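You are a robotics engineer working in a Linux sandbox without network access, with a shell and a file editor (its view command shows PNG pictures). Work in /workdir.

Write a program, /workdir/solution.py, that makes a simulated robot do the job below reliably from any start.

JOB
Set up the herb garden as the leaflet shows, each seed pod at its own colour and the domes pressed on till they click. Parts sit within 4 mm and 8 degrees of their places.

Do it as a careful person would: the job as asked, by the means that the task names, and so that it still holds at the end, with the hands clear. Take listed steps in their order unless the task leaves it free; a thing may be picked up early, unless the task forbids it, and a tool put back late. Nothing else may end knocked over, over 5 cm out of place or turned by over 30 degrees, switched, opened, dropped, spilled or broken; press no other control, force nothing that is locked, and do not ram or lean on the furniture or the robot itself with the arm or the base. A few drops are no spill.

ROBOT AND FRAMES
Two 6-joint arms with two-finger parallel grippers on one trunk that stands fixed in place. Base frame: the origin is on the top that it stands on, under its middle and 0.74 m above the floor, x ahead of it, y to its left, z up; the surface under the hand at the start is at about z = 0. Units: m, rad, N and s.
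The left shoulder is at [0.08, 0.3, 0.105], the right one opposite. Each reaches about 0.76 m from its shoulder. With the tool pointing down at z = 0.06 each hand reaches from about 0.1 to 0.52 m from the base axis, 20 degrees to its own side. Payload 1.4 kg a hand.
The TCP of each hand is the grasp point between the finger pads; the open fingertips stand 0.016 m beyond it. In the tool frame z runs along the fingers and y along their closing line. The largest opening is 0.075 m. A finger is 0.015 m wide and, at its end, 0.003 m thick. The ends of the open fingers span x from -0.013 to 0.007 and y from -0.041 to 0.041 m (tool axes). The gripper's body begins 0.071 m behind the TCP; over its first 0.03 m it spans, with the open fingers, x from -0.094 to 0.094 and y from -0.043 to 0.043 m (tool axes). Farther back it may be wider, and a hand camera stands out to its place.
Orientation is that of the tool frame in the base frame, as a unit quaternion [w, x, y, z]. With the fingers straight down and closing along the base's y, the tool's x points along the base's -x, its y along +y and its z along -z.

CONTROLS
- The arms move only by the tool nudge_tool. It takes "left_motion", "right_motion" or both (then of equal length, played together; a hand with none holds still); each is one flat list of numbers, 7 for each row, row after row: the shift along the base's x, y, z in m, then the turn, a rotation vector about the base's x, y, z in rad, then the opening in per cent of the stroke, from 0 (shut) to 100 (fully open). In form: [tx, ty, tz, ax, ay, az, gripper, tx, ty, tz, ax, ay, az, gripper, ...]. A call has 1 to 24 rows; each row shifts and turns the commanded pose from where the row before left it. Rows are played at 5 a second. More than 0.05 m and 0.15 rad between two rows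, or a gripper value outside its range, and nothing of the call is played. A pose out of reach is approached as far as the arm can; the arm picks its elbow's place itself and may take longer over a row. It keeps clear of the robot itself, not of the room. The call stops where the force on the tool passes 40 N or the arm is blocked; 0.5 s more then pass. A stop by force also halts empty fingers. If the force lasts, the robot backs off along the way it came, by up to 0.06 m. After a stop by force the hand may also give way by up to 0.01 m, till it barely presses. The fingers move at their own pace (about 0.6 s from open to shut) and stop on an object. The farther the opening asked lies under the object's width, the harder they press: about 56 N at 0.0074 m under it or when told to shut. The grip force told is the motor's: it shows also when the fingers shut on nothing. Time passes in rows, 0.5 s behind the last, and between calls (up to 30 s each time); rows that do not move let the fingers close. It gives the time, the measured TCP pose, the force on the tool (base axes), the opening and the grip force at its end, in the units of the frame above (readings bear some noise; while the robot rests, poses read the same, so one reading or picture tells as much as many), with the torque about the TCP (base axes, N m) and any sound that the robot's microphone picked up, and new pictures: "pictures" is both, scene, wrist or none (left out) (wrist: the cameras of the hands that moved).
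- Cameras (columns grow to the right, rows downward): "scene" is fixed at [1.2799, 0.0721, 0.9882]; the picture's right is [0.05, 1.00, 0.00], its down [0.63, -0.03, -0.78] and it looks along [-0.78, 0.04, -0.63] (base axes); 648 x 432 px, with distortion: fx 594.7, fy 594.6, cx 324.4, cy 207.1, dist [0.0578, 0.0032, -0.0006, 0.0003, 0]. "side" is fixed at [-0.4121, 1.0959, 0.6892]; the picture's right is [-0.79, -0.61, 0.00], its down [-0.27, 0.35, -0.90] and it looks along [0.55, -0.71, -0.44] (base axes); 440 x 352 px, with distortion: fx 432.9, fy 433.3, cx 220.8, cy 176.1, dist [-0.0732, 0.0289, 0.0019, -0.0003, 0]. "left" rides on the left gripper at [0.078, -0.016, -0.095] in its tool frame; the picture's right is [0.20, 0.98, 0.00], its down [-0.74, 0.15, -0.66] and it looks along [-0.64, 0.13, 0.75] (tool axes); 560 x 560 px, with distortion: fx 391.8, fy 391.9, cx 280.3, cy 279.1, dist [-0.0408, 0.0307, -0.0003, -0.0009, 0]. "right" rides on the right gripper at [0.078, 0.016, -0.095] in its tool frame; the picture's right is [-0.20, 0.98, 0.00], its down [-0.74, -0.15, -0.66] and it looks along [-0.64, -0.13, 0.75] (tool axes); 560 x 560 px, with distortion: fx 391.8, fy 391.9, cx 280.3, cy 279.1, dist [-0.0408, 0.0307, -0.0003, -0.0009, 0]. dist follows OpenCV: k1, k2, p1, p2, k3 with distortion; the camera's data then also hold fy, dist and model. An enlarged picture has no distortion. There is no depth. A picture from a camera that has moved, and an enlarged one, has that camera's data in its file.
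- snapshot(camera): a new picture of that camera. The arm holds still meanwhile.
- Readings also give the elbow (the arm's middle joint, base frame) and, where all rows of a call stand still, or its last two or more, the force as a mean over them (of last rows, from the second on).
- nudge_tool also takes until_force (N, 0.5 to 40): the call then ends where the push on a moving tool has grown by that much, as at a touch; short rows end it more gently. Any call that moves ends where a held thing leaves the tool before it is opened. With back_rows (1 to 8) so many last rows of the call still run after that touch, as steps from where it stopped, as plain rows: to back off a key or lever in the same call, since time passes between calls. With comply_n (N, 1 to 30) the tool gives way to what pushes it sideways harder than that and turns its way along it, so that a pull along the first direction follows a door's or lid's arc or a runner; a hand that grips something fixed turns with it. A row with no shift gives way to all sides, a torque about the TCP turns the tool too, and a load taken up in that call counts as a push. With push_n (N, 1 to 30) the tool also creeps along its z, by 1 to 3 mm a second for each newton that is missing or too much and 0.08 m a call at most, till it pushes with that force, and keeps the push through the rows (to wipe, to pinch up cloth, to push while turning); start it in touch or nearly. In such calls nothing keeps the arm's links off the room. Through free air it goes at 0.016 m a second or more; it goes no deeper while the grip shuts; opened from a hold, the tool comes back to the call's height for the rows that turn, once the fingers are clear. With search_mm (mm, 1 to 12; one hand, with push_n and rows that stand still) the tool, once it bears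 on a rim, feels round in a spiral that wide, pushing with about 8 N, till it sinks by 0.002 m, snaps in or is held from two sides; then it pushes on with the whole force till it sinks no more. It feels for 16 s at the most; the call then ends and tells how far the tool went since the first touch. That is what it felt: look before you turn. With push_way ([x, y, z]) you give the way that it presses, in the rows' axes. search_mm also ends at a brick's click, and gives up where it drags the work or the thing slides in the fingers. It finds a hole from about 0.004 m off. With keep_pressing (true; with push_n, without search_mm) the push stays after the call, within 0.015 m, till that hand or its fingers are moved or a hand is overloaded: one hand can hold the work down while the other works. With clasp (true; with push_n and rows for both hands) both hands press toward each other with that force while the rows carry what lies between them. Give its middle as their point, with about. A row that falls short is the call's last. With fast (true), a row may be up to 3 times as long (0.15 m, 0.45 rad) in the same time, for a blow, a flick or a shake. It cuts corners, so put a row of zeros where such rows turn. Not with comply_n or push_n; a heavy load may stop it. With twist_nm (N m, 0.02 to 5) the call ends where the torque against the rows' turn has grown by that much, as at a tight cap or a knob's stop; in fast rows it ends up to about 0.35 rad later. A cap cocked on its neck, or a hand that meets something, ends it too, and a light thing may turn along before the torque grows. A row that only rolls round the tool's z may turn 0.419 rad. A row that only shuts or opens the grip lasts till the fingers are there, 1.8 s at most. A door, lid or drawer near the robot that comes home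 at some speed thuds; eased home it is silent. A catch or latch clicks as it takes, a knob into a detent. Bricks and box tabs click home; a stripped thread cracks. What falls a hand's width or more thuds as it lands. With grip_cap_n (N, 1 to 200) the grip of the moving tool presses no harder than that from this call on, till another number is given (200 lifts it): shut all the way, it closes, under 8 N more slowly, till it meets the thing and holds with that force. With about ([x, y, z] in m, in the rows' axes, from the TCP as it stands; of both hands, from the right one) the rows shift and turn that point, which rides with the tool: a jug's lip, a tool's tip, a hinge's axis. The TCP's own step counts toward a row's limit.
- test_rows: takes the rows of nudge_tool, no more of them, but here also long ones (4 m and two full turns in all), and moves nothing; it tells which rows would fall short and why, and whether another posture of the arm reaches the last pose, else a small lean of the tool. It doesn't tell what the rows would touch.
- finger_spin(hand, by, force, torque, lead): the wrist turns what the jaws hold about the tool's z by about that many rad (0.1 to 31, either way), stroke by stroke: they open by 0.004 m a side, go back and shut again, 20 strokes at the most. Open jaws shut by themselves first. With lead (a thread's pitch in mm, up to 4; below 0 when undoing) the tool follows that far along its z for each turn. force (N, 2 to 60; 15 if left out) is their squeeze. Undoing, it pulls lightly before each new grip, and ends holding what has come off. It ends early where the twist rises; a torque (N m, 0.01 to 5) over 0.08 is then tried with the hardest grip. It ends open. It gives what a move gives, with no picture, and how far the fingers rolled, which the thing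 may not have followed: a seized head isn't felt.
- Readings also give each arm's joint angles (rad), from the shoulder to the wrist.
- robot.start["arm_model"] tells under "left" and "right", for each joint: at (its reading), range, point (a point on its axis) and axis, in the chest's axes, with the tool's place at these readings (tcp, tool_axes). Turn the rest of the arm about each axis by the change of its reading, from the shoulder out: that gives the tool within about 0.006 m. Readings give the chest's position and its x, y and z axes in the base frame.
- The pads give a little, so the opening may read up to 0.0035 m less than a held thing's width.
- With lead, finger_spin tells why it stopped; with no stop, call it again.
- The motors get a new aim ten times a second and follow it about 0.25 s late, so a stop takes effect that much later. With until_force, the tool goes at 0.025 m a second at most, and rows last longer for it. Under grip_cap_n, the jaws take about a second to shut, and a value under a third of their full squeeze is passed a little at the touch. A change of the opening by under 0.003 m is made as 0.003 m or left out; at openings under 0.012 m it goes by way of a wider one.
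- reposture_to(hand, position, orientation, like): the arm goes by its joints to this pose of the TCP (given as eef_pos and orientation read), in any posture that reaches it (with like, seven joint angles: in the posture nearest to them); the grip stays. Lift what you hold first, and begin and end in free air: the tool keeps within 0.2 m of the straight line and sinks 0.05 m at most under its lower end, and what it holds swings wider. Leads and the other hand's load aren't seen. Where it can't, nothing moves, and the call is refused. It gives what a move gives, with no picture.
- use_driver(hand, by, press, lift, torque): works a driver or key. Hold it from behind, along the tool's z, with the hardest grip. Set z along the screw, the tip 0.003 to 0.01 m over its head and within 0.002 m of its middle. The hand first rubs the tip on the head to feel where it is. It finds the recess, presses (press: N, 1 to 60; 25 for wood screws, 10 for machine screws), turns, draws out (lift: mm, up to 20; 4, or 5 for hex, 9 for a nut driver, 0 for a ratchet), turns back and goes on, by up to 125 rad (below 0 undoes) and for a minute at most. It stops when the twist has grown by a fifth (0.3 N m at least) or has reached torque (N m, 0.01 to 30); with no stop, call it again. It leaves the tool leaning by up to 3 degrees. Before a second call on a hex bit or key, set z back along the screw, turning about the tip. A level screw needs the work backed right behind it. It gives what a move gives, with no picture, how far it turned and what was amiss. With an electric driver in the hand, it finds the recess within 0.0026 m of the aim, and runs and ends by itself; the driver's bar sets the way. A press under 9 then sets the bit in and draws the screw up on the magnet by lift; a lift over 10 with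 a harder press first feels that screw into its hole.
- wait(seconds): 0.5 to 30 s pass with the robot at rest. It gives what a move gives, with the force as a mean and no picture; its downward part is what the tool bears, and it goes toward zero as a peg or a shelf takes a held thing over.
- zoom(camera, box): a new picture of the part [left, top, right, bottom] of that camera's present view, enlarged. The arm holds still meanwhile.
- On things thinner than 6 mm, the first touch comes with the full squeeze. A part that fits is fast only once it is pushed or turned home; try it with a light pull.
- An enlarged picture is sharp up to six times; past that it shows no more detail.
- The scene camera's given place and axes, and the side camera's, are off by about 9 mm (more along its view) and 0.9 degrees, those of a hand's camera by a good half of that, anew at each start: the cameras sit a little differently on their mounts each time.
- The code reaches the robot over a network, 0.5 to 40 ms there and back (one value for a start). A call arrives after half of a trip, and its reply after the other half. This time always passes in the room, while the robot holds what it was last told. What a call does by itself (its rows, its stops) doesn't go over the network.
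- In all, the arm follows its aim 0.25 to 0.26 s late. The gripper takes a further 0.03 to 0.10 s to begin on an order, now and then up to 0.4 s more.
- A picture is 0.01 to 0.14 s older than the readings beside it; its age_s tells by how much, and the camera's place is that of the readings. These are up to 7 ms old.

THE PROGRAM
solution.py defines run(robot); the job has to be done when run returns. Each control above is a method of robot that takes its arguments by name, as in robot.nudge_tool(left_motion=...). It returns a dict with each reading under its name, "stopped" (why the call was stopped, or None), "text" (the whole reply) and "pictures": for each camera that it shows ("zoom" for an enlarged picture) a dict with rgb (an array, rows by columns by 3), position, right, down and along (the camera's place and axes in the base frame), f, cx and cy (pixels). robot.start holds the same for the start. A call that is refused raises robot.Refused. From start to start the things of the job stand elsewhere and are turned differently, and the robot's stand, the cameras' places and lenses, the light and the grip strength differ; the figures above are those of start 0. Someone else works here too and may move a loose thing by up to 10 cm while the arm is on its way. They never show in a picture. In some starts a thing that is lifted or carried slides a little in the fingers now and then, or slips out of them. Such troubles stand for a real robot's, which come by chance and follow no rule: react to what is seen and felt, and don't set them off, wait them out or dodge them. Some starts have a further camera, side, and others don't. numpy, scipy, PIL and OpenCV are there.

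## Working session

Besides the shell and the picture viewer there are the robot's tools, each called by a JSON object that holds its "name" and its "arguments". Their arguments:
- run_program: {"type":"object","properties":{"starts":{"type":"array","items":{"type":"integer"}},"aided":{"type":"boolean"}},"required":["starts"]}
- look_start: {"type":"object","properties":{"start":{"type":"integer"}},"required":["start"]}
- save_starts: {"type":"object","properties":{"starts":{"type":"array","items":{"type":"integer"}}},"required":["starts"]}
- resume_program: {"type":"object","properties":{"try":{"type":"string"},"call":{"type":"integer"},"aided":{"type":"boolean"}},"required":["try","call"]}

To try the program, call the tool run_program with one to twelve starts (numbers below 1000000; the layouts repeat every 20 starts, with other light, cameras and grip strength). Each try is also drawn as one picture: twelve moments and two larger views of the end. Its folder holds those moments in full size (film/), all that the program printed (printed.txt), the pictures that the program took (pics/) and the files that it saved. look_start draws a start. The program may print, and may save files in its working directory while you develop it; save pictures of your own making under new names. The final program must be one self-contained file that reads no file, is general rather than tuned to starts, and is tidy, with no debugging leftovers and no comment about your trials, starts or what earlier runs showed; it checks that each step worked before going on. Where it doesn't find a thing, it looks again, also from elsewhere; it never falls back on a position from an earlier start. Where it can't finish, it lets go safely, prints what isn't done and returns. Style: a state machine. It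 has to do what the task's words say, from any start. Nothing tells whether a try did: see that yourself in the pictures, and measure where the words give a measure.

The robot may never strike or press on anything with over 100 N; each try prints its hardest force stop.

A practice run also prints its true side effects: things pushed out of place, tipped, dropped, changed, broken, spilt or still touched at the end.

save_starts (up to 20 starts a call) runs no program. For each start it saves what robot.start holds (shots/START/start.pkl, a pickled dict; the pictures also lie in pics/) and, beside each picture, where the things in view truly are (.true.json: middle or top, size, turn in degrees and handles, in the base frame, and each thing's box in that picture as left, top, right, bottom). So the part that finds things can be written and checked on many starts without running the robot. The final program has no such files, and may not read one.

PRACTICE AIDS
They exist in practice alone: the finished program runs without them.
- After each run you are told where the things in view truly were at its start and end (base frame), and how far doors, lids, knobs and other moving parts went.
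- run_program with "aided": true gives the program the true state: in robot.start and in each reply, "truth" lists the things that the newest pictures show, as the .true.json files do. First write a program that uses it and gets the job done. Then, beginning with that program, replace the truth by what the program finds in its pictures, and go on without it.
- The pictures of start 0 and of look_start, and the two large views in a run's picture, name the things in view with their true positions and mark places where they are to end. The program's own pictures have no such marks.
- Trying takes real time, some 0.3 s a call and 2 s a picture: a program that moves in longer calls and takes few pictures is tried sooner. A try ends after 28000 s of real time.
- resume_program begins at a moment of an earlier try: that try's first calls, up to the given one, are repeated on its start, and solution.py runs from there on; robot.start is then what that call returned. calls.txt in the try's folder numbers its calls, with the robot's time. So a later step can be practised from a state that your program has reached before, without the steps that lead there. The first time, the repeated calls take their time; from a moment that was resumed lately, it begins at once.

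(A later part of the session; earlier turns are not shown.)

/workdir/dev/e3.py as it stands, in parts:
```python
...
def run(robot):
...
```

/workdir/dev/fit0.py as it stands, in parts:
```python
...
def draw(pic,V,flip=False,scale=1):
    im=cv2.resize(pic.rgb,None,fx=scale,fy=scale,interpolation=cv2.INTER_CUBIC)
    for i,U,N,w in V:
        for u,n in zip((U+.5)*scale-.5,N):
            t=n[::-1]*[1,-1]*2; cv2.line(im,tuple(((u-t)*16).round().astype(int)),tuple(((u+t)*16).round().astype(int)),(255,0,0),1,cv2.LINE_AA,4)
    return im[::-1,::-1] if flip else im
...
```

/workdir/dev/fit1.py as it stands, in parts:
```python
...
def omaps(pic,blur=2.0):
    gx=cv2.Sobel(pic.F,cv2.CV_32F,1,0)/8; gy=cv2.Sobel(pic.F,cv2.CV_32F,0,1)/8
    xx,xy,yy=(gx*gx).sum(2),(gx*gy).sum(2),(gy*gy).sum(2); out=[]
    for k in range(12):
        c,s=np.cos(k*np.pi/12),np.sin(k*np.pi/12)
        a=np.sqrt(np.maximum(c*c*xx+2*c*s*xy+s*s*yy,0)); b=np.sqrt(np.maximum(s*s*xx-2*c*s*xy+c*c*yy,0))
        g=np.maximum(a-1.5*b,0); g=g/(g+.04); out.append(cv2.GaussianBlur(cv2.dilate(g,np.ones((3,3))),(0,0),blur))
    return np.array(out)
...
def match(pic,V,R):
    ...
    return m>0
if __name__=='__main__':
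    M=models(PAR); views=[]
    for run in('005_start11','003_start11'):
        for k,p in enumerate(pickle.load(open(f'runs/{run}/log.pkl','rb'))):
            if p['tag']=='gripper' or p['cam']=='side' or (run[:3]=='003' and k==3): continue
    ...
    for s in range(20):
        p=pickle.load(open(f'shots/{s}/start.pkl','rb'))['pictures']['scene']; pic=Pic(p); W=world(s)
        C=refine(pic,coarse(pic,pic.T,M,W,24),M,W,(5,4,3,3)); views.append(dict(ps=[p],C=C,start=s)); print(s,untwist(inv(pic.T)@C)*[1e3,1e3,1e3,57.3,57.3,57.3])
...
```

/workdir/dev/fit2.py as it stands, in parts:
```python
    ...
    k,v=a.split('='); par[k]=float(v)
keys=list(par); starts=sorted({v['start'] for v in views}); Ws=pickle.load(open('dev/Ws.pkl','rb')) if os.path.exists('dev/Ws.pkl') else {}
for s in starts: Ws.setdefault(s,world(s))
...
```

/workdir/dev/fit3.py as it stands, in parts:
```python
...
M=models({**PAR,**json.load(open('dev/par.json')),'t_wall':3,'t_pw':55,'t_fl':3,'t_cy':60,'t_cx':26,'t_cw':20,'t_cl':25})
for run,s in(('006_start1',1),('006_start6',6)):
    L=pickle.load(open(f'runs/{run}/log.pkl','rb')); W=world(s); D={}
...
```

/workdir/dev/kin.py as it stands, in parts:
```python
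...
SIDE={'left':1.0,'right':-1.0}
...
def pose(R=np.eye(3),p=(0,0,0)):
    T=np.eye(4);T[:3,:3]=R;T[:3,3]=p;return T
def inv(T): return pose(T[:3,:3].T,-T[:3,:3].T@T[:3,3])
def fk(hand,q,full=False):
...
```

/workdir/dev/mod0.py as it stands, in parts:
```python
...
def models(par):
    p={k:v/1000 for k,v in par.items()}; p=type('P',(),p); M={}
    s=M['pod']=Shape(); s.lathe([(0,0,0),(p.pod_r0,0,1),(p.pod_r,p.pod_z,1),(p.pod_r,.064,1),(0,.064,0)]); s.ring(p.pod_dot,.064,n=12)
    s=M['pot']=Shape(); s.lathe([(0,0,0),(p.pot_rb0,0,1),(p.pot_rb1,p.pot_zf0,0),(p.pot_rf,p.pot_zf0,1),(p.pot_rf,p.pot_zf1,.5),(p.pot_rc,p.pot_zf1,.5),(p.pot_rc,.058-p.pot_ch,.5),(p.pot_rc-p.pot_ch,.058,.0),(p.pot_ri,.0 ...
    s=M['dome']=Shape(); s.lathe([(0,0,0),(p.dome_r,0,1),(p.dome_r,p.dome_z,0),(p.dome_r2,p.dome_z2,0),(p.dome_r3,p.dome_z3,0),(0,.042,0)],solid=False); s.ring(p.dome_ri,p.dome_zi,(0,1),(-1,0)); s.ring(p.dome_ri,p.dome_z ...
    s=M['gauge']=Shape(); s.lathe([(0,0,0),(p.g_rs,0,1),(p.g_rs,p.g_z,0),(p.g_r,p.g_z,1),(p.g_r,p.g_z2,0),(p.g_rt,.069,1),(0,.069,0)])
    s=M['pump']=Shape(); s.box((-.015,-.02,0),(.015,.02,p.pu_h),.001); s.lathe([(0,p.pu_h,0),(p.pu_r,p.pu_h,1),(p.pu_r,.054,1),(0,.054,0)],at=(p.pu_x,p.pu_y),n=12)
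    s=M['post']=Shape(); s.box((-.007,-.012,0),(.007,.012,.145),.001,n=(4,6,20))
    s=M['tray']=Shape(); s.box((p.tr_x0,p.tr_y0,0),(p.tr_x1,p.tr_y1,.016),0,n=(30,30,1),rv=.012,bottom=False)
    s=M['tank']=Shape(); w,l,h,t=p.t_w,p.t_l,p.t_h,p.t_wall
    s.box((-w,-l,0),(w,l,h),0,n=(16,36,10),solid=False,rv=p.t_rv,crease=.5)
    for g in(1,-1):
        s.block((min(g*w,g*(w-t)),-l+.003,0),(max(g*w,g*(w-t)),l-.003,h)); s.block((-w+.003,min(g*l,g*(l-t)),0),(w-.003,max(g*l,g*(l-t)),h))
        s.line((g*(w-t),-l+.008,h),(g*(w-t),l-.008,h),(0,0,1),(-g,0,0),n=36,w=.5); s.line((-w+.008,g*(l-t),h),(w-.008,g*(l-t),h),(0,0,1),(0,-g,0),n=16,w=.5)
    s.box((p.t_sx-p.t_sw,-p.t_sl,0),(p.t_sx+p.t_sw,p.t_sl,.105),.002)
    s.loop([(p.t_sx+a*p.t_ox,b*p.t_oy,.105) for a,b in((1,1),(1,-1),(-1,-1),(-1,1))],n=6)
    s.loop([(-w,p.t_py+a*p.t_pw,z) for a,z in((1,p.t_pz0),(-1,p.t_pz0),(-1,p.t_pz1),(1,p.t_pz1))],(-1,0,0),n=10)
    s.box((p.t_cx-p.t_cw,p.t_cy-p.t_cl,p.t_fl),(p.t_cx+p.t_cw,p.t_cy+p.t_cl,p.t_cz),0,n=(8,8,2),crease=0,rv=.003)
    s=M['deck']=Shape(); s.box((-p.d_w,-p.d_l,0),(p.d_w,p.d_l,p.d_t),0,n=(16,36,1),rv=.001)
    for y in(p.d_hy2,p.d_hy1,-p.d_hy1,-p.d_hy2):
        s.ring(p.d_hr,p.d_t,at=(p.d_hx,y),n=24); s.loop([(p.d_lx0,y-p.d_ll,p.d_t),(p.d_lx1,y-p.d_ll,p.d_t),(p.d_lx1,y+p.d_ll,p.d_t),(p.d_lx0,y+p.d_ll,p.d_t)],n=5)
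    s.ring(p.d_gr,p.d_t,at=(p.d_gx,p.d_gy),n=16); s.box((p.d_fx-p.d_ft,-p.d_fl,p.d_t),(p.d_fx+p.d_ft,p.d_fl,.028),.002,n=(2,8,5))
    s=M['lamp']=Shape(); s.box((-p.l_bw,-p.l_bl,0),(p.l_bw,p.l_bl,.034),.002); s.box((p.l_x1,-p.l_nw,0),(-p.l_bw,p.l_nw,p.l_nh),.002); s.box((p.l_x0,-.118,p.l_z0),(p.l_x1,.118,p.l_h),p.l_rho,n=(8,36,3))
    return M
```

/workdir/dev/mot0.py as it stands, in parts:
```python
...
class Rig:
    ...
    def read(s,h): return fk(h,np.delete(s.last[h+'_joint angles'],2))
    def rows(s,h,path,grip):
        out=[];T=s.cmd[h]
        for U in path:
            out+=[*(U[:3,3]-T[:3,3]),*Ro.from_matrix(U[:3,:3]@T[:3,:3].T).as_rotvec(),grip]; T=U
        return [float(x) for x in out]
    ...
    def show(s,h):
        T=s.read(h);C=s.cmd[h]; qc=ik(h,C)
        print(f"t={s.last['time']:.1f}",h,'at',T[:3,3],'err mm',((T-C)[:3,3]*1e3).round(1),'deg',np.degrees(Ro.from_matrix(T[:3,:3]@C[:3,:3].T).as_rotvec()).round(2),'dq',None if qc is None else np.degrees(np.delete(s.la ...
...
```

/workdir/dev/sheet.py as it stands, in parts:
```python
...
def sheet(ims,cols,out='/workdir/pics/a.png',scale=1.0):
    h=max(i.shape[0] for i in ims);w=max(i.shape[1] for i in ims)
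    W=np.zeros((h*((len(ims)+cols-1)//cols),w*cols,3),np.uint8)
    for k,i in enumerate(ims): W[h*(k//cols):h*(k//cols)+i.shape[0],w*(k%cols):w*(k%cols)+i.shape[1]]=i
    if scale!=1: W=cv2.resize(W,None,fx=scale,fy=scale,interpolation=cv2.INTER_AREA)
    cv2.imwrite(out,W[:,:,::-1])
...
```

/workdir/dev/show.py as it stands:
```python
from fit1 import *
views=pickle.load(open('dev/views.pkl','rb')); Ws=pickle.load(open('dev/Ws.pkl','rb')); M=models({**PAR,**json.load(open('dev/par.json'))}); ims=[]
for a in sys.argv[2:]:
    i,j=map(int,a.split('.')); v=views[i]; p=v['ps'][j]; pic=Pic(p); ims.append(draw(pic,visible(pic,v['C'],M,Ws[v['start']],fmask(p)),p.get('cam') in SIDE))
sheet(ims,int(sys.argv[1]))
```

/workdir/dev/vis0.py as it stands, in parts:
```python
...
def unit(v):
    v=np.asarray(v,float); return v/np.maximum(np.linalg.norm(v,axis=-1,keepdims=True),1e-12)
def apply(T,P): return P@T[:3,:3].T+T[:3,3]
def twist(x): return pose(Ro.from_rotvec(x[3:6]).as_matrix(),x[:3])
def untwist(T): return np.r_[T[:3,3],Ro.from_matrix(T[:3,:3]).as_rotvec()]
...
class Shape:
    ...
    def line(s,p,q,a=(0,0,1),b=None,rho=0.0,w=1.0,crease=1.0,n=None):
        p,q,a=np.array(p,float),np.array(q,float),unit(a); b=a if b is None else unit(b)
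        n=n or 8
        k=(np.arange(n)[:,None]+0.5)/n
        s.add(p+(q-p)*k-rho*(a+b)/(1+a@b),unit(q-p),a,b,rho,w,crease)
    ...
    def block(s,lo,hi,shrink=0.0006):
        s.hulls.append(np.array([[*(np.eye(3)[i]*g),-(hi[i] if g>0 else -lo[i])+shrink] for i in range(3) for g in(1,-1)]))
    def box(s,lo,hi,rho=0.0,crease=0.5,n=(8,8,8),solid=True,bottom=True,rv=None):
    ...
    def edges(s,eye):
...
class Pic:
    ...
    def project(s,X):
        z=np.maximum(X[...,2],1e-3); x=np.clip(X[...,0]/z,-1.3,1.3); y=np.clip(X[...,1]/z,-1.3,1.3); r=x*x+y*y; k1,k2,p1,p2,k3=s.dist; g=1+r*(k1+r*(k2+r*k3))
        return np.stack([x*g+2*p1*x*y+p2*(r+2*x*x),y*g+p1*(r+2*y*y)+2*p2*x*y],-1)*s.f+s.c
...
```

View /workdir/pics/a.png

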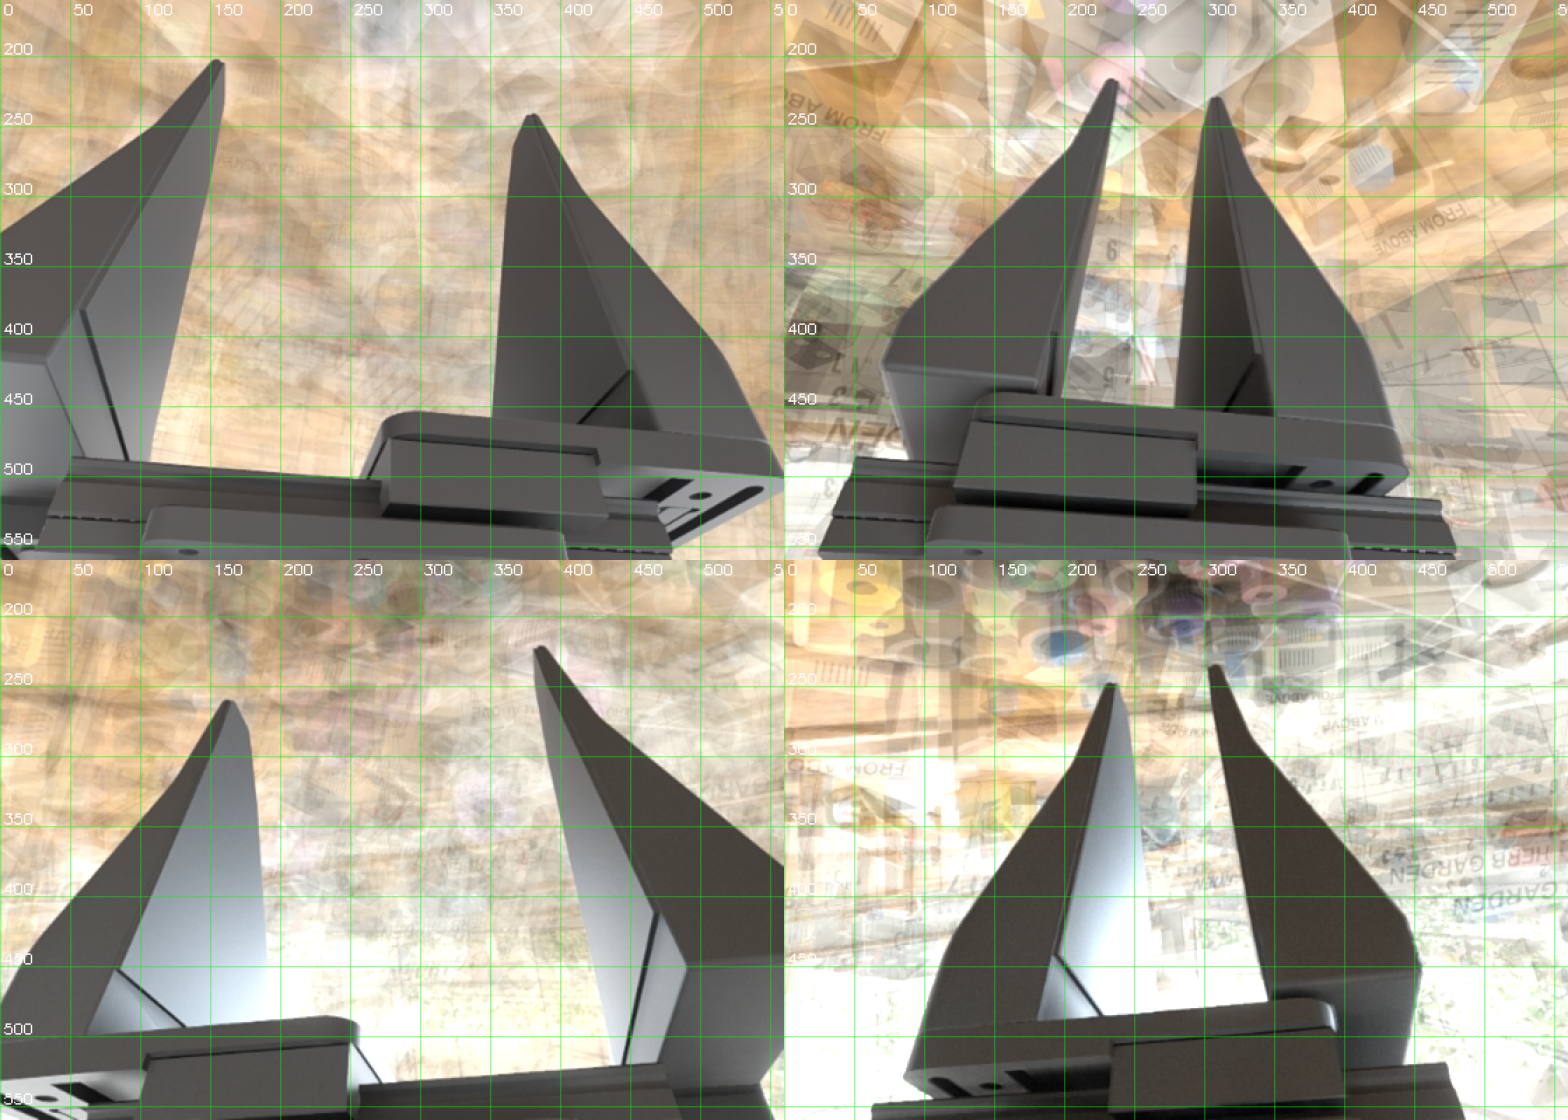

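```bash
cd /workdir; cat > dev/fing.py <<'E'
from fit1 import *
CAMT={h:pose(np.array([[.2016*s,.9795,0],[-.7393,.1522*s,-.6559],[-.6425,.1322*s,.7548]]).T,[.078,-.016*s,-.095]) for h,s in SIDE.items()}
for h in SIDE:
    u,_,v=np.linalg.svd(CAMT[h][:3,:3]); CAMT[h][:3,:3]=u@v
def finger(v):
    # tip in, tip out, far knee, far base, near base, outer knee, outer knee2
    v=v/1000; s=Shape()
    ti=np.array([v[0],0,v[1]]); to=np.array([v[0],v[2],v[1]]); fk_=np.array([v[3],0,v[4]]); fb=np.array([v[5],0,-.06]); nb=np.array([v[6],0,-.04]); k1=v[7:10]; k2=v[10:13]
    s.line(fk_,fb,(0,-1,0),(-.8,0,.6),n=24); s.line(ti,nb,(0,-1,0),(1,0,0.1),n=16,crease=.3); s.line(to,k1,(1,0,.1),n=10); s.line(k1,k2,(1,0,.1),n=20); s.line(ti,to,(1,0,.1),n=3,w=2); s.line(ti+(fk_-ti)*.4,fk_,(0,-1,0),(-.6,0,.8),n=5)
    return s
def fres(pic,h,m,F,w,Q=None,R=0):
    C=CAMT[h]@twist(m); out=[]
    for j,g in enumerate((1,-1)):
        S=np.diag([1,g,1]); o=np.array([0,g*w/2,0]); P,T,wt,_=F.edges(S@(C[:3,3]-o)); X=apply(inv(C),P@S+o); U=pic.project(X)
        if Q is None:
            i=np.flatnonzero((wt>0)&(U>5).all(1)&(U<[555,450]).all(1)); N=unit((pic.project(apply(inv(C),(P+1e-4*T)@S+o))-U)[:,::-1]*[1,-1]); out.append((i,U[i],N[i],wt[i]))
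        else: i,V,N,_=Q[j]; out.append(((U[i]-V)*N).sum(1))
    return out if Q is None else np.concatenate(out)
if __name__=='__main__':
    pic=Pic(pickle.load(open('shots/6/start.pkl','rb'))['pictures']['left'])
    obs={'tip':[(-1,.075,155,203.5),(1,.075,380.7,242),(-1,.0225,235,217),(1,.0225,308.6,229.3)],'k1':[(-1,.075,113,248.5),(1,.075,416.4,297),(-1,.0225,204,265.7),(1,.0225,336.4,286.4)],'k2':[(1,.075,515.7,410),(-1,.0225,85,383),(1,.0225,410,390)],'fk':[(-1,.075,160,221),(1,.075,366.4,265.7),(1,.0225,298.6,251.4)],'bc':[(-1,.075,58.6,381),(1,.075,450,425.7),(1,.0225,337.9,412.9)]}
    def f(x):
        C=CAMT['left']@twist(x[:6]); r=[x[:6]/([.003]*3+[.006]*3),(x[6:9]-[0,.0015,.016])/.001]
        for k,o in enumerate(obs.values()):
            p=x[6+3*k:9+3*k]
            for g,w,u,v in o: r.append(pic.project(apply(inv(C),np.array([p[0],g*(w/2+p[1]),p[2]])))-[u,v])
        return np.concatenate(r)
    x=least_squares(f,np.zeros(21)).x; print(x[:6],'\n',x[6:].reshape(-1,3)*1000)
    p=x[6:].reshape(-1,3)*1000; C=CAMT['left']@twist(x[:6]); d=C[:3,:3]@pic.ray([351.4,456.4])[0]; q=(C[:3,3]+d*(.0375-C[1,3])/d[1])*1000
    fb=p[3,0]+(q[0]-p[3,0])*(-60-p[3,2])/(q[2]-p[3,2]); nb=p[0,0]+(p[4,0]-p[0,0])*(-40-p[0,2])/(p[4,2]-p[0,2])
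    v=np.r_[p[0,0],p[0,2],3,p[3,0],p[3,2],fb,nb,p[1],p[2]]; print(v)
    G={}
    for s in range(20):
        st=pickle.load(open(f'shots/{s}/start.pkl','rb'))
        for h in SIDE: G[s,h]=[(Pic(st['pictures'][h]),st[h+'_width'])]
    for run,s in(('006_start1',1),('006_start6',6),('003_start11',11)):
        for p in pickle.load(open(f'runs/{run}/log.pkl','rb')):
            if p['cam'] in SIDE and p['box'] is None and p['w'][p['cam']]>.01: G[s,p['cam']].append((Pic(p),p['w'][p['cam']]))
    F=finger(v); ms={}
    for (s,h),L in G.items():
        pic,w=L[0]; O=omaps(pic); best=(-1,)
        for dz in np.arange(-.009,.01,.003):
          for dx in np.arange(-.009,.0091,.001):
            for dy in np.arange(-.009,.0091,.001):
                if (s,h) in ms: continue
                V=fres(pic,h,np.array([dx,dy,dz,0,0,0]),F,w); U=np.vstack([a[1] for a in V]).round().astype(int);N=np.vstack([a[2] for a in V])
                sc=O[np.round(np.arctan2(N[:,1],N[:,0])/np.pi*12).astype(int)%12,U[:,1],U[:,0]].mean()
                if sc>best[0]: best=(sc,np.array([dx,dy,dz,0,0,0]))
        ms[s,h]=best[1]
    keys=list(G); n=13+6*len(keys)
    for R in(6,5,4,3,3):
        F=finger(v); Fs=[finger(v+e*.01) for e in np.eye(13)]; rows=[]
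        for k,key in enumerate(keys):
            m=ms[key];h=key[1]
            for pic,w in G[key]:
                Q=match(pic,fres(pic,h,m,F,w),R); r=fres(pic,h,m,F,w,Q)
                J=[(fres(pic,h,m,Fk,w,Q)-r)/.01 for Fk in Fs]+[(fres(pic,h,m+e*1e-5,F,w,Q)-r)/1e-5 for e in np.eye(6)]
                rows.append((np.r_[:13,13+6*k:19+6*k],np.array(J).T,r,np.concatenate([q[3] for q in Q])/len(G[key])**.5))
        sg=np.r_[np.full(13,2.),([.003]*3+[.006]*3)*len(keys)]; x0=np.r_[np.zeros(13),-np.concatenate([ms[k] for k in keys])]; x=np.zeros(n)
        for it in range(8):
            H=np.diag(1/sg**2); g=-x0/sg**2
            for idx,J,r,w in rows:
                ww=w/(1+((r+J@x[idx])/(R*.2))**2); H[np.ix_(idx,idx)]+=(J.T*ww)@J; g[idx]+=(J.T*ww)@r
            x=-np.linalg.solve(H,g)
        v=v+x[:13]
        for k,key in enumerate(keys): ms[key]=ms[key]+x[13+6*k:19+6*k]
        print(R,np.median(np.abs(np.concatenate([r[2] for r in rows]))),v.round(2))
    A=np.array(list(ms.values()))*[1e3,1e3,1e3,57.3,57.3,57.3]; print(A.mean(0),A.std(0),np.abs(A).max(0)); print(A[0::2].mean(0),A[1::2].mean(0))
    pickle.dump((v,ms),open('dev/fing.pkl','wb'))
    sheet([draw(G[k][j][0],fres(G[k][j][0],k[1],ms[k],finger(v),G[k][j][1]))[170:470] for k,j in(((0,'left'),0),((3,'right'),0),((6,'left'),4),((6,'right'),4))],2)
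E
time python3 dev/fing.py
```

```text
[ 0.0029  0.0051  0.0039 -0.0041 -0.0011  0.0117] 
 [[  0.6284   1.265   16.048 ]
 [ -0.2898   7.6446  -9.5449]
 [ -7.304   28.1567 -42.8108]
 [ -9.9668   0.4537  18.1713]
 [ -0.3165   4.1018 -51.5269]]
[  0.6284  16.048    3.      -9.9668  18.1713 -70.6184  -0.1553  -0.2898   7.6446  -9.5449  -7.304   28.1567 -42.8108]
6 1.429483860731115 [  4.51  16.39   2.81  -7.    17.1  -64.34   7.76   5.08   7.22 -11.19   5.54  22.38 -49.08]
5 0.3385296463966494 [  6.09  15.99   2.88  -5.98  15.79 -62.01   9.55   6.89   7.18 -11.91   6.97  22.46 -49.04]
4 0.28378993272780173 [  6.5   15.88   2.91  -5.74  15.32 -61.7    9.93   7.22   7.25 -11.95   7.26  22.54 -49.01]
3 0.24469225108624407 [  6.6   15.85   2.91  -5.66  15.18 -61.95   9.95   7.2    7.33 -11.83   7.19  22.7  -48.94]
3 0.2134462967514985 [  6.59  15.87   2.92  -5.67  15.16 -62.03   9.93   7.17   7.34 -11.79   7.16  22.74 -48.93]
[-0.3365 -0.0541 -0.0547  0.0002 -0.0032  0.0278] [3.0899 2.9422 5.2534 0.2319 0.1581 0.2712] [ 6.434   7.8585 10.0968  0.5643  0.3447  0.5942]
[-0.6643  0.0621 -1.4559  0.0296  0.0179  0.002 ] [-0.0088 -0.1702  1.3465 -0.0293 -0.0242  0.0536]
real	0m56.448s
user	0m55.398s
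sys	0m0.675s
```

View /workdir/pics/a.png

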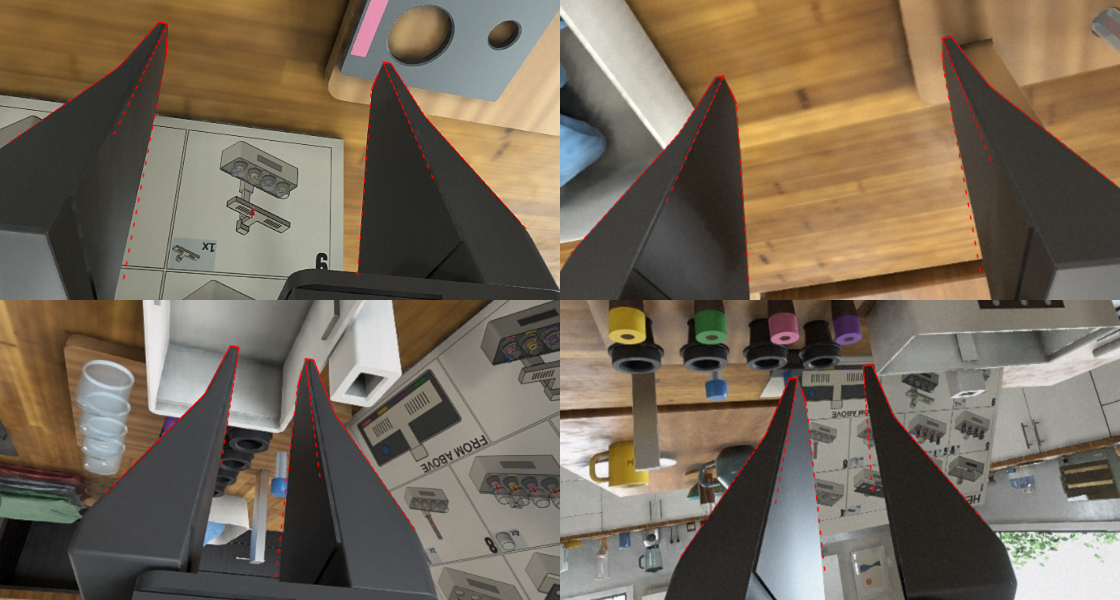

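```bash
cd /workdir; python3 - <<'E'
s=open('dev/fing.py').read()
s=s.replace("fb=np.array([v[5],0,-.06]); nb=np.array([v[6],0,-.04])","fb=np.array([v[5],v[13],-.06]); nb=np.array([v[6],v[14],-.04])")
s=s.replace("p[1],p[2]]; print(v)","p[1],p[2],0,0]; v=np.r_[6.59,15.87,2.92,-5.67,15.16,-55,7.2,7.17,7.34,-11.79,7.16,22.74,-48.93,2.5,2.5]")
s=s.replace("F=finger(v); ms={}","F=finger(v); ms=pickle.load(open('dev/fing.pkl','rb'))[1]").replace("        pic,w=L[0]; O=omaps(pic)","        if (s,h) in ms: continue\n        pic,w=L[0]; O=omaps(pic)")
s=s.replace("n=13+","n=15+").replace("np.eye(13)","np.eye(15)").replace("np.r_[:13,13+6*k:19+6*k]","np.r_[:15,15+6*k:21+6*k]").replace("np.full(13,2.)","np.full(15,2.)").replace("np.zeros(13)","np.zeros(15)").replace("x[:13]","x[:15]").replace("x[13+6*k:19+6*k]","x[15+6*k:21+6*k]").replace("for R in(6,5,4,3,3)","for R in(8,8,6,5,4,3,3)")
open('dev/fing.py','w').write(s)
E
python3 dev/fing.py | tail -5
cat > dev/err.py <<'E'
from fing import *
v,ms=pickle.load(open('dev/fing.pkl','rb')); views=pickle.load(open('dev/views.pkl','rb'))
U=np.array([1e3]*3+[57.3]*3)
for s in(1,6,11):
  for h in SIDE:
    V=[x for x in views if x['start']==s and x['ps'][0].get('cam')==h]; Q=np.array([x['ps'][0]['q'][h] for x in V]); Ts=[x['C']@inv(CAMT[h]@twist(ms[s,h])) for x in V]
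    E=np.array([untwist(inv(fk(h,q))@T) for q,T in zip(Q,Ts)])*U; print(s,h,len(V),'tool err med',np.median(E,0).round(1),'mad',(1.48*np.median(np.abs(E-np.median(E,0)),0)).round(2))
    if len(V)<15: continue
    for name,nx,mod in(('joint',6,lambda x,q:fk(h,q+x)),('tool',6,lambda x,q:fk(h,q)@twist(x)),('joint+tool',12,lambda x,q:fk(h,q+x[:6])@twist(x[6:])),('joint+tool+base',18,lambda x,q:twist(x[12:])@fk(h,q+x[:6])@twist(x[6:12]))):
        f=lambda x:np.array([untwist(inv(mod(x,q))@T) for q,T in zip(Q,Ts)])*U
        x=least_squares(lambda x:np.r_[(f(x)/[1,1,1,.25,.25,.25]).ravel(),x/.05],np.zeros(nx),loss='soft_l1').x; r=f(x)
        print('   ',name,(1.48*np.median(np.abs(r),0)).round(2),(x[:12]*np.r_[[57.3]*6 if name!='tool' else U,U][:nx]).round(1))
E
python3 dev/err.py
```

```text
4 0.2103577926755013 [  5.93  16.92   3.27  -7.29  14.31 -72.12   7.22   6.88   7.51 -11.39   6.98  22.91 -48.88   3.31   2.32]
3 0.2047215998172961 [  5.95  16.87   3.25  -7.38  14.3  -72.     7.17   6.86   7.51 -11.37   6.97  22.92 -48.88   3.31   2.33]
3 0.20066818594932292 [  5.95  16.86   3.25  -7.41  14.27 -71.98   7.17   6.85   7.51 -11.37   6.97  22.91 -48.88   3.31   2.34]
[-0.3633 -0.0419 -0.0316  0.0125  0.007   0.0421] [3.0837 2.9633 5.3266 0.2337 0.1995 0.2617] [ 6.4652  7.8272 10.1346  0.5716  0.4049  0.5829]
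[-0.614   0.0902 -1.4466  0.043  -0.0531  0.0194] [-0.1126 -0.1739  1.3834 -0.0179  0.0671  0.0649]
1 left 28 tool err med [ 0.1  0.2  0.8 -0.2 -0.3 -0. ] mad [1.21 1.1  0.65 0.57 0.47 0.24]
    joint [0.89 1.   0.94 0.66 0.51 0.23] [-0.1 -0.1  0.3 -0.4 -0.2 -0.1]
    tool [1.23 1.06 0.83 0.64 0.48 0.24] [ 0.   0.1  0.5 -0.1 -0.3 -0. ]
    joint+tool [1.12 1.04 0.85 0.66 0.46 0.22] [-0.2  0.2  0.8 -0.8 -0.4 -0.1 -0.4  0.2 -3.4 -0.3 -0.5  0.1]
    joint+tool+base [0.85 0.92 0.85 0.34 0.3  0.15] [-0.1  0.6 -0.2  0.2 -0.4 -0.  -0.7  0.3 -3.3 -0.2 -0.4  0. ]
1 right 22 tool err med [ 2.7 -1.4  0.6 -0.8  0.6  0.1] mad [2.56 2.56 0.86 0.31 0.72 0.3 ]
    joint [1.22 0.87 0.59 0.21 0.12 0.18] [-0.8 -0.1  0.3  0.5 -1.  -0.6]
    tool [2.59 2.56 0.81 0.38 0.73 0.3 ] [ 2.7 -1.4  0.7 -0.7  0.6  0.2]
    joint+tool [1.21 1.13 0.66 0.21 0.13 0.19] [-0.7 -0.   0.7  0.2 -1.  -0.2 -0.5 -0.9 -1.9  0.1 -0.2 -0.2]
    joint+tool+base [0.69 0.69 0.23 0.15 0.14 0.21] [-0.3  0.1 -0.3  1.7 -1.4 -0.1 -0.9 -0.4 -3.5  0.2 -0.2 -0.1]
6 left 28 tool err med [-0.6 -2.1 -0.9  0.1 -1.1 -2.6] mad [2.98 3.12 2.35 1.28 0.64 0.3 ]
    joint [1.9  3.43 2.22 0.66 0.5  0.24] [-0.6 -0.9  0.8 -1.2 -0.3  2.2]
    tool [3.08 3.49 2.36 1.27 0.61 0.32] [-0.5 -1.8 -1.1  0.1 -1.1 -2.6]
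    joint+tool [1.98 3.96 2.   0.8  0.49 0.26] [-0.5 -0.6  1.8 -2.3 -0.4  1.1  0.2 -1.3 -6.4 -0.  -0.3 -1.1]
    joint+tool+base [0.73 0.84 0.79 0.26 0.29 0.22] [-0.1  0.9 -0.2 -1.1 -0.5  1.3 -0.1 -1.  -2.7 -0.  -0.2 -1.3]
6 right 22 tool err med [-3.  10.7 -4.4 -0.  -3.5 -0.6] mad [4.32 4.63 3.78 2.02 0.74 1.07]
    joint [1.62 4.69 5.67 1.12 0.82 0.19] [ 1.8 -2.9  1.9 -2.6  0.2  0.7]
    tool [3.93 4.65 3.75 2.03 0.74 1.17] [-3.1 10.8 -4.5  0.  -3.5 -0.7]
    joint+tool [2.26 2.9  3.86 0.46 0.74 0.36] [ 0.1 -1.   1.3 -3.1 -1.6 -0.4  3.1  8.1 -7.1  1.4 -1.2 -0.4]
    joint+tool+base [1.27 0.98 0.63 0.27 0.41 0.36] [-0.2  0.2 -0.1 -3.2 -1.7 -0.5  0.9  3.   1.6  0.5 -0.9 -0.5]
11 left 6 tool err med [-1.6  7.2 -2.6 -1.2 -3.3 -0.8] mad [1.02 2.3  0.38 0.42 0.32 0.1 ]
11 right 7 tool err med [-3.1  6.8 -3.2 -0.1 -3.4 -4.7] mad [0.7  1.32 2.47 0.13 0.15 0.1 ]
```

```bash
cd /workdir; cat > dev/err.py <<'E'
from fing import *
v,ms=pickle.load(open('dev/fing.pkl','rb')); views=pickle.load(open('dev/views.pkl','rb'))
U=np.array([1e3]*3+[57.3]*3)
def grav(h,q):
    def pot(q):
        T,S,E,W,P=fk(h,q,True); return 1.5*(S[2]+E[2])/2+1.0*(E[2]+W[2])/2+.45*W[2]+.4*P[2]+.7*(T@[-.04,0,-.1,1])[2]
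    return np.array([(pot(q+e*1e-5)-pot(q))/1e-5*9.81 for e in np.eye(6)])
for s in(1,6):
  for h in SIDE:
    V=[x for x in views if x['start']==s and x['ps'][0].get('cam')==h]; Q=np.array([x['ps'][0]['q'][h] for x in V]); Ts=[x['C']@inv(CAMT[h]@twist(ms[s,h])) for x in V]
    G=np.array([grav(h,q) for q in Q]); D=np.sign(np.diff(Q,axis=0,prepend=Q[:1]))
    print(s,h)
    for name in('bj','bjt','bjg','bjs','bjd','bjgd','bjtgds'):
        def f(x):
            x=x.reshape(6,6)*np.array([[c in name] for c in 'bjtgds']); O=pose(p=(.06,.3*SIDE[h],0))
            return np.array([untwist(inv(O@twist(x[0])@inv(O)@fk(h,q+x[1]-x[3]*g-x[4]*d-x[5]*np.tanh(g/.1))@twist(x[2]))@T) for q,g,d,T in zip(Q,G,D,Ts)])*U
        x=least_squares(lambda x:np.r_[(f(x)/[.5,.5,.5,.15,.15,.15]).ravel(),x/np.r_[[.005]*3,[.02]*9,[.002]*3,[.01]*3,[.005]*18]],np.zeros(36),loss='soft_l1').x; r=f(x); x=x.reshape(6,6)
        print('   ',name.ljust(7),(1.48*np.median(np.abs(r),0)).round(2),*[(x[i]*(U if c in 'bt' else 57.3)).round(1) for i,c in enumerate('bjtgds') if c in name and name in('bjg','bjd','bjt')])
E
python3 dev/err.py
```

```text
1 left
    bj      [0.89 0.84 0.88 0.24 0.45 0.13]
    bjt     [0.85 0.95 0.81 0.37 0.29 0.15] [ 1.7  0.8 -4.5  0.1 -0.7  0.1] [-0.1  0.6 -0.1  0.1 -0.4 -0.1] [-0.7  0.2 -3.2 -0.2 -0.4  0. ]
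    bjg     [0.87 0.99 0.85 0.25 0.35 0.16] [ 1.9  0.7 -1.3  0.1 -0.8  0.1] [-0.1  0.2  0.6 -0.3 -0.3 -0. ] [ 0.   0.  -0.1  0.6  1.6  0. ]
    bjs     [0.83 1.   0.9  0.25 0.35 0.15]
    bjd     [1.   0.58 0.87 0.28 0.32 0.14] [ 1.3  0.9 -3.6  0.1 -0.7  0. ] [-0.   0.5 -0.5  0.3 -0.3 -0. ] [ 0.1 -0.   0.   0.1  0.1  0.1]
    bjgd    [0.77 0.73 0.87 0.21 0.34 0.14]
    bjtgds  [0.73 0.81 0.73 0.22 0.16 0.17]
1 right
    bj      [0.78 0.79 0.25 0.19 0.12 0.16]
    bjt     [0.66 0.72 0.22 0.17 0.11 0.21] [ 6.  -0.6 -7.1  0.  -0.6 -0.3] [-0.3  0.1 -0.2  1.5 -1.4 -0.2] [-0.9 -0.4 -3.3  0.2 -0.2 -0. ]
    bjg     [0.42 0.53 0.41 0.14 0.09 0.15] [ 5.7  0.3 -3.2  0.3 -0.7 -0.3] [-0.3 -0.1 -0.4  1.1 -1.1 -0.3] [ 0.   0.   0.1  0.4  0.2 -0. ]
    bjs     [0.81 0.56 0.15 0.16 0.1  0.18]
    bjd     [0.48 0.56 0.29 0.13 0.12 0.1 ] [ 6.  -1.1 -5.6  0.1 -0.8 -0.2] [-0.2  0.3 -0.6  1.8 -1.2 -0.1] [ 0.1 -0.  -0.   0.   0.1  0.1]
    bjgd    [0.23 0.49 0.4  0.13 0.09 0.08]
    bjtgds  [0.29 0.23 0.26 0.11 0.06 0.11]
6 left
    bj      [0.85 0.99 0.91 0.21 0.26 0.21]
    bjt     [0.71 0.76 0.84 0.25 0.27 0.22] [-2.7  3.2 -3.   0.2 -1.1  0.1] [-0.1  0.8 -0.1 -1.1 -0.5  2.4] [-0.2 -0.3 -2.5  0.  -0.2 -0.3]
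    bjg     [0.71 0.91 0.8  0.2  0.22 0.18] [-2.7  3.1 -1.1  0.2 -1.1  0.1] [-0.1  0.5  0.1 -1.3 -0.5  2.6] [ 0.   0.  -0.   0.5  1.6  0. ]
    bjs     [0.92 0.78 0.89 0.18 0.27 0.18]
    bjd     [0.81 0.42 0.83 0.23 0.16 0.11] [-3.2  3.3 -3.5  0.2 -1.1  0.1] [-0.1  0.8 -0.7 -0.6 -0.5  2.7] [ 0.1  0.  -0.   0.1  0.1  0.1]
    bjgd    [0.74 0.51 0.71 0.21 0.24 0.12]
    bjtgds  [0.85 0.54 0.76 0.2  0.12 0.12]
6 right
    bj      [0.98 1.55 1.02 0.29 0.28 0.3 ]
    bjt     [1.09 1.04 0.58 0.25 0.38 0.36] [-13.3  -5.3   3.3  -0.8  -0.5  -0.3] [-0.3  0.2 -0.2 -3.2 -1.7 -0.7] [ 0.5  3.1  1.1  0.4 -0.9 -0.3]
    bjg     [0.86 1.36 1.01 0.39 0.21 0.3 ] [-12.7  -2.3   0.4  -0.6  -1.3  -0.3] [-0.3 -0.  -0.9 -3.3 -1.7 -0.7] [-0.   0.1  0.2 -0.6  0.   0. ]
    bjs     [0.97 1.15 1.02 0.34 0.29 0.3 ]
    bjd     [1.08 0.76 1.14 0.27 0.18 0.18] [-14.4  -2.6  -0.1  -0.5  -1.2  -0.3] [-0.3  0.5 -0.1 -3.6 -1.5 -0.7] [0.2 0.  0.1 0.  0.  0.1]
    bjgd    [1.18 0.91 0.97 0.27 0.25 0.16]
    bjtgds  [0.8  0.69 0.65 0.22 0.23 0.19]
```

```bash
cd /workdir; python3 - <<'E'
s=open('dev/mod0.py').read()
s=s.replace("s.box((-w,-l,0),(w,l,h),0,n=(16,36,10),solid=False,rv=p.t_rv,crease=.5)","s.box((-w,-l,p.t_z0),(w,l,h),0,n=(16,36,10),solid=False,rv=p.t_rv,crease=0)")
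s=s.replace("n=36,w=.5)","n=36,crease=0)").replace("n=16,w=.5)","n=16,crease=0)").replace("t_rv=5,","t_rv=5,t_z0=0,t_ch=2,t_lz=70,t_ly=123,l_cx=0,")
s=s.replace("s.block((min(g*w,g*(w-t)),-l+.003,0),(max(g*w,g*(w-t)),l-.003,h)); s.block((-w+.003,min(g*l,g*(l-t)),0),(w-.003,max(g*l,g*(l-t)),h))","s.block((min(g*w,g*(w-.003)),-l+.003,0),(max(g*w,g*(w-.003)),l-.003,h-.001)); s.block((-w+.003,min(g*l,g*(l-.003)),0),(w-.003,max(g*l,g*(l-.003)),h-.001)); s.line((-.045,g*p.t_ly,p.t_lz),(.045,g*p.t_ly,p.t_lz),(0,0,1),(0,-g,0),n=12,w=.4)")
s=s.replace("s.box((p.t_sx-p.t_sw,-p.t_sl,0),(p.t_sx+p.t_sw,p.t_sl,.105),.002)","s.box((p.t_sx-p.t_sw,-p.t_sl,0),(p.t_sx+p.t_sw,p.t_sl,.105),.001,rv=.003,n=(8,8,20),crease=.2)")
s=s.replace("s.box((p.l_x0,-.118,p.l_z0),(p.l_x1,.118,p.l_h),p.l_rho,n=(8,36,3))","""s.box((p.l_x0,-.118,p.l_z0),(p.l_x1,.118,p.l_h),.003,n=(8,36,3),crease=0,bottom=False)
    for g in(1,-1):
        for k in range(8):
            y=g*(p.l_s0+k*p.l_s1)
            for d in(1,-1): s.line((p.l_sx-p.l_sw,y+d*p.l_st,p.l_h),(p.l_sx+p.l_sw,y+d*p.l_st,p.l_h),n=3)
            for d in(1,-1): s.line((p.l_sx+d*p.l_sw,y-p.l_st,p.l_h),(p.l_sx+d*p.l_sw,y+p.l_st,p.l_h),n=1)""").replace("l_rho=3","l_st=1").replace("(p.l_bw,p.l_bl,.034),.002)","(p.l_bw,p.l_bl,.034),.001,rv=.003,crease=.3)").replace("p.l_nw,p.l_nh),.002)","p.l_nw,p.l_nh),.002,crease=.2,bottom=False)")
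open('dev/mod0.py','w').write(s)
E
cat > dev/ortho.py <<'E'
from fit1 import *
views=pickle.load(open('dev/views.pkl','rb')); Ws=pickle.load(open('dev/Ws.pkl','rb'))
def ortho(v,j,T,x0,x1,y0,y1,z,k=6):
    pic=Pic(v['ps'][j]); X,Y=np.meshgrid(np.arange(x0,x1,1/k),np.arange(y0,y1,1/k)); U=pic.project(apply(inv(v['C'])@T,np.dstack([X,Y,0*X+z])/1000)).astype(np.float32)
    im=cv2.remap(pic.rgb,U[...,0],U[...,1],cv2.INTER_CUBIC)
    for x in range(-300,600,10):
        if x0<=x<x1: im[:,int((x-x0)*k)]=im[:,int((x-x0)*k)]*.7+[0,70,0]; cv2.putText(im,str(x),(int((x-x0)*k)+1,10),0,.33,(255,0,0))
        if y0<=x<y1: im[int((x-y0)*k)]=im[int((x-y0)*k)]*.7+[0,70,0]; cv2.putText(im,str(x),(1,int((x-y0)*k)-1),0,.33,(255,0,0))
    return im
if __name__=='__main__':
    Z=[v for v in views if v['start']==1 and len(v['ps'])>1]; W=Ws[1]
    sheet([ortho(Z[2],1,W[1][1],45,95,-25,25,105,9),ortho(Z[3],1,W[1][1],-5,60,30,95,12,7),ortho(Z[7],1,W[3][1],-120,-55,-110,-35,15,6)],3)
E
python3 dev/ortho.py; df -h . | tail -1; ls runs/003_start11/pics | tail -3; tail -3 runs/003_start11/calls.txt
```

```text
/dev/vda        252G  1.9G   80G   3% /
060_right.png
061_scene.json
061_scene.png
52 41.5 s nudge_tool
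53 41.5 s snapshot
54 41.5 s snapshot
```

View /workdir/pics/a.png

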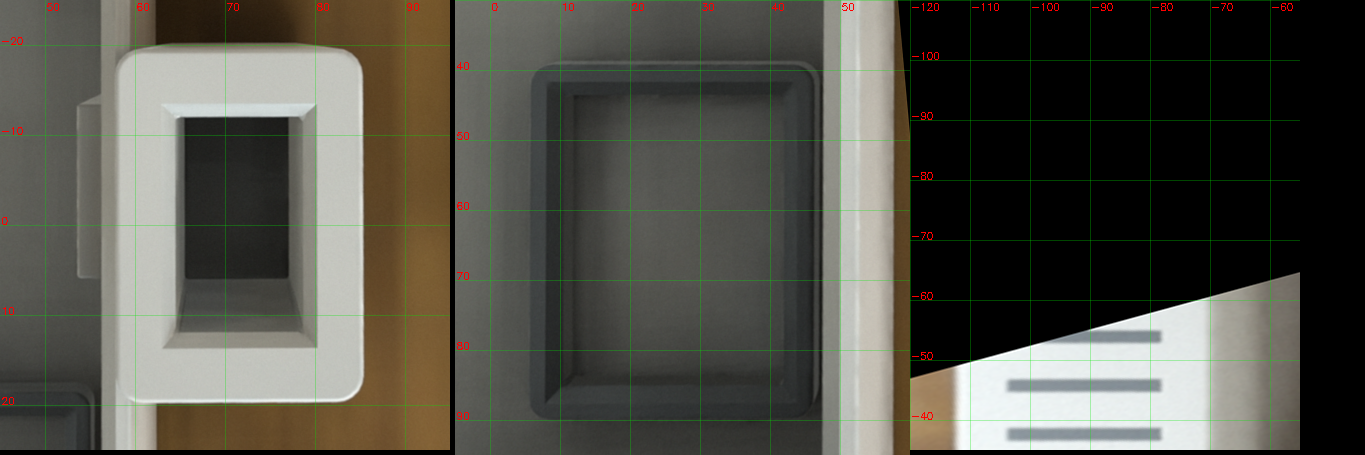

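```bash
cd /workdir; python3 dev/fit2.py "(4,4,3,3,3)" t_wall=1.5 t_w=57 t_l=133 t_fl=4 t_cy=64.2 t_cx=26 t_cw=20.5 t_cl=25.5 t_cz=12 l_s0=38 l_s1=8 l_sx=-90.5 l_sw=13 l_x1=-69 l_x0=-112 l_h=15 l_z0=0 dome_zi=3 dome_zi0=0 pot_zf0=41.5 2>&1 | tail -2; python3 - <<'E'
import pickle,sys,subprocess
sys.path.insert(0,'dev')
views=pickle.load(open('dev/views.pkl','rb'))
Z=[i for i,v in enumerate(views) if v['start']==6 and len(v['ps'])>1]
subprocess.run(['python3','dev/show.py','3',f'{Z[7]}.0',f'{Z[7]}.1',f'{Z[1]}.1','2.0','2.1','5.1'])
E
```

```text
3 0.34439459443091874
pod_r=12.6, pod_z=45.5, pod_r0=8.5, pod_dot=4.5, pot_rc=21.0, pot_rf=23.8, pot_zf1=44.0, pot_zf0=42.5, pot_rb1=17.2, pot_rb0=11.7, pot_ri=15.0, pot_ri2=12.9, pot_zi=56.0, pot_ch=0.9, dome_r=24.0, dome_z=26.9, dome_r2=20.8, dome_z2=37.0, dome_r3=12.3, dome_z3=41.0, dome_ri=20.9, dome_zi=1.6, dome_zi0=1.3, g_r=12.4, g_z=50.2, g_z2=65.9, g_rt=10.2, g_rs=7.8, pu_h=27.4, pu_r=5.9, pu_x=0.1, pu_y=0.1, tr_x0=194.8, tr_x1=494.9, tr_y0=-262.3, tr_y1=-7.6, t_w=57.6, t_l=133.3, t_h=75.9, t_wall=2.9, t_sx=71.6, t_sw=14.1, t_sl=20.2, t_ox=8.7, t_oy=13.7, t_px=0.0, t_py=-0.1, t_pw=54.8, t_pz0=27.5, t_pz1=50.9, t_cx=26.2, t_cy=64.7, t_cw=21.1, t_cl=25.7, t_cz=9.5, t_fl=8.2, t_rv=7.4, t_z0=2.7, t_ch=2.0, t_lz=66.8, t_ly=123.2, l_cx=0.0, d_w=52.9, d_l=128.4, d_t=5.3, d_hx=-15.9, d_hy1=32.0, d_hy2=96.0, d_hr=17.7, d_gx=31.1, d_gy=-85.0, d_gr=8.1, d_fx=23.0, d_ft=4.9, d_fl=21.6, d_lx0=-51.4, d_lx1=-41.9, d_ll=18.2, l_bw=13.1, l_bl=18.2, l_nw=14.6, l_nh=16.3, l_x0=-112.5, l_x1=-67.5, l_h=16.2, l_z0=0.0, l_s0=36.5, l_s1=8.1, l_sx=-88.3, l_sw=12.6, l_st=0.0
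```

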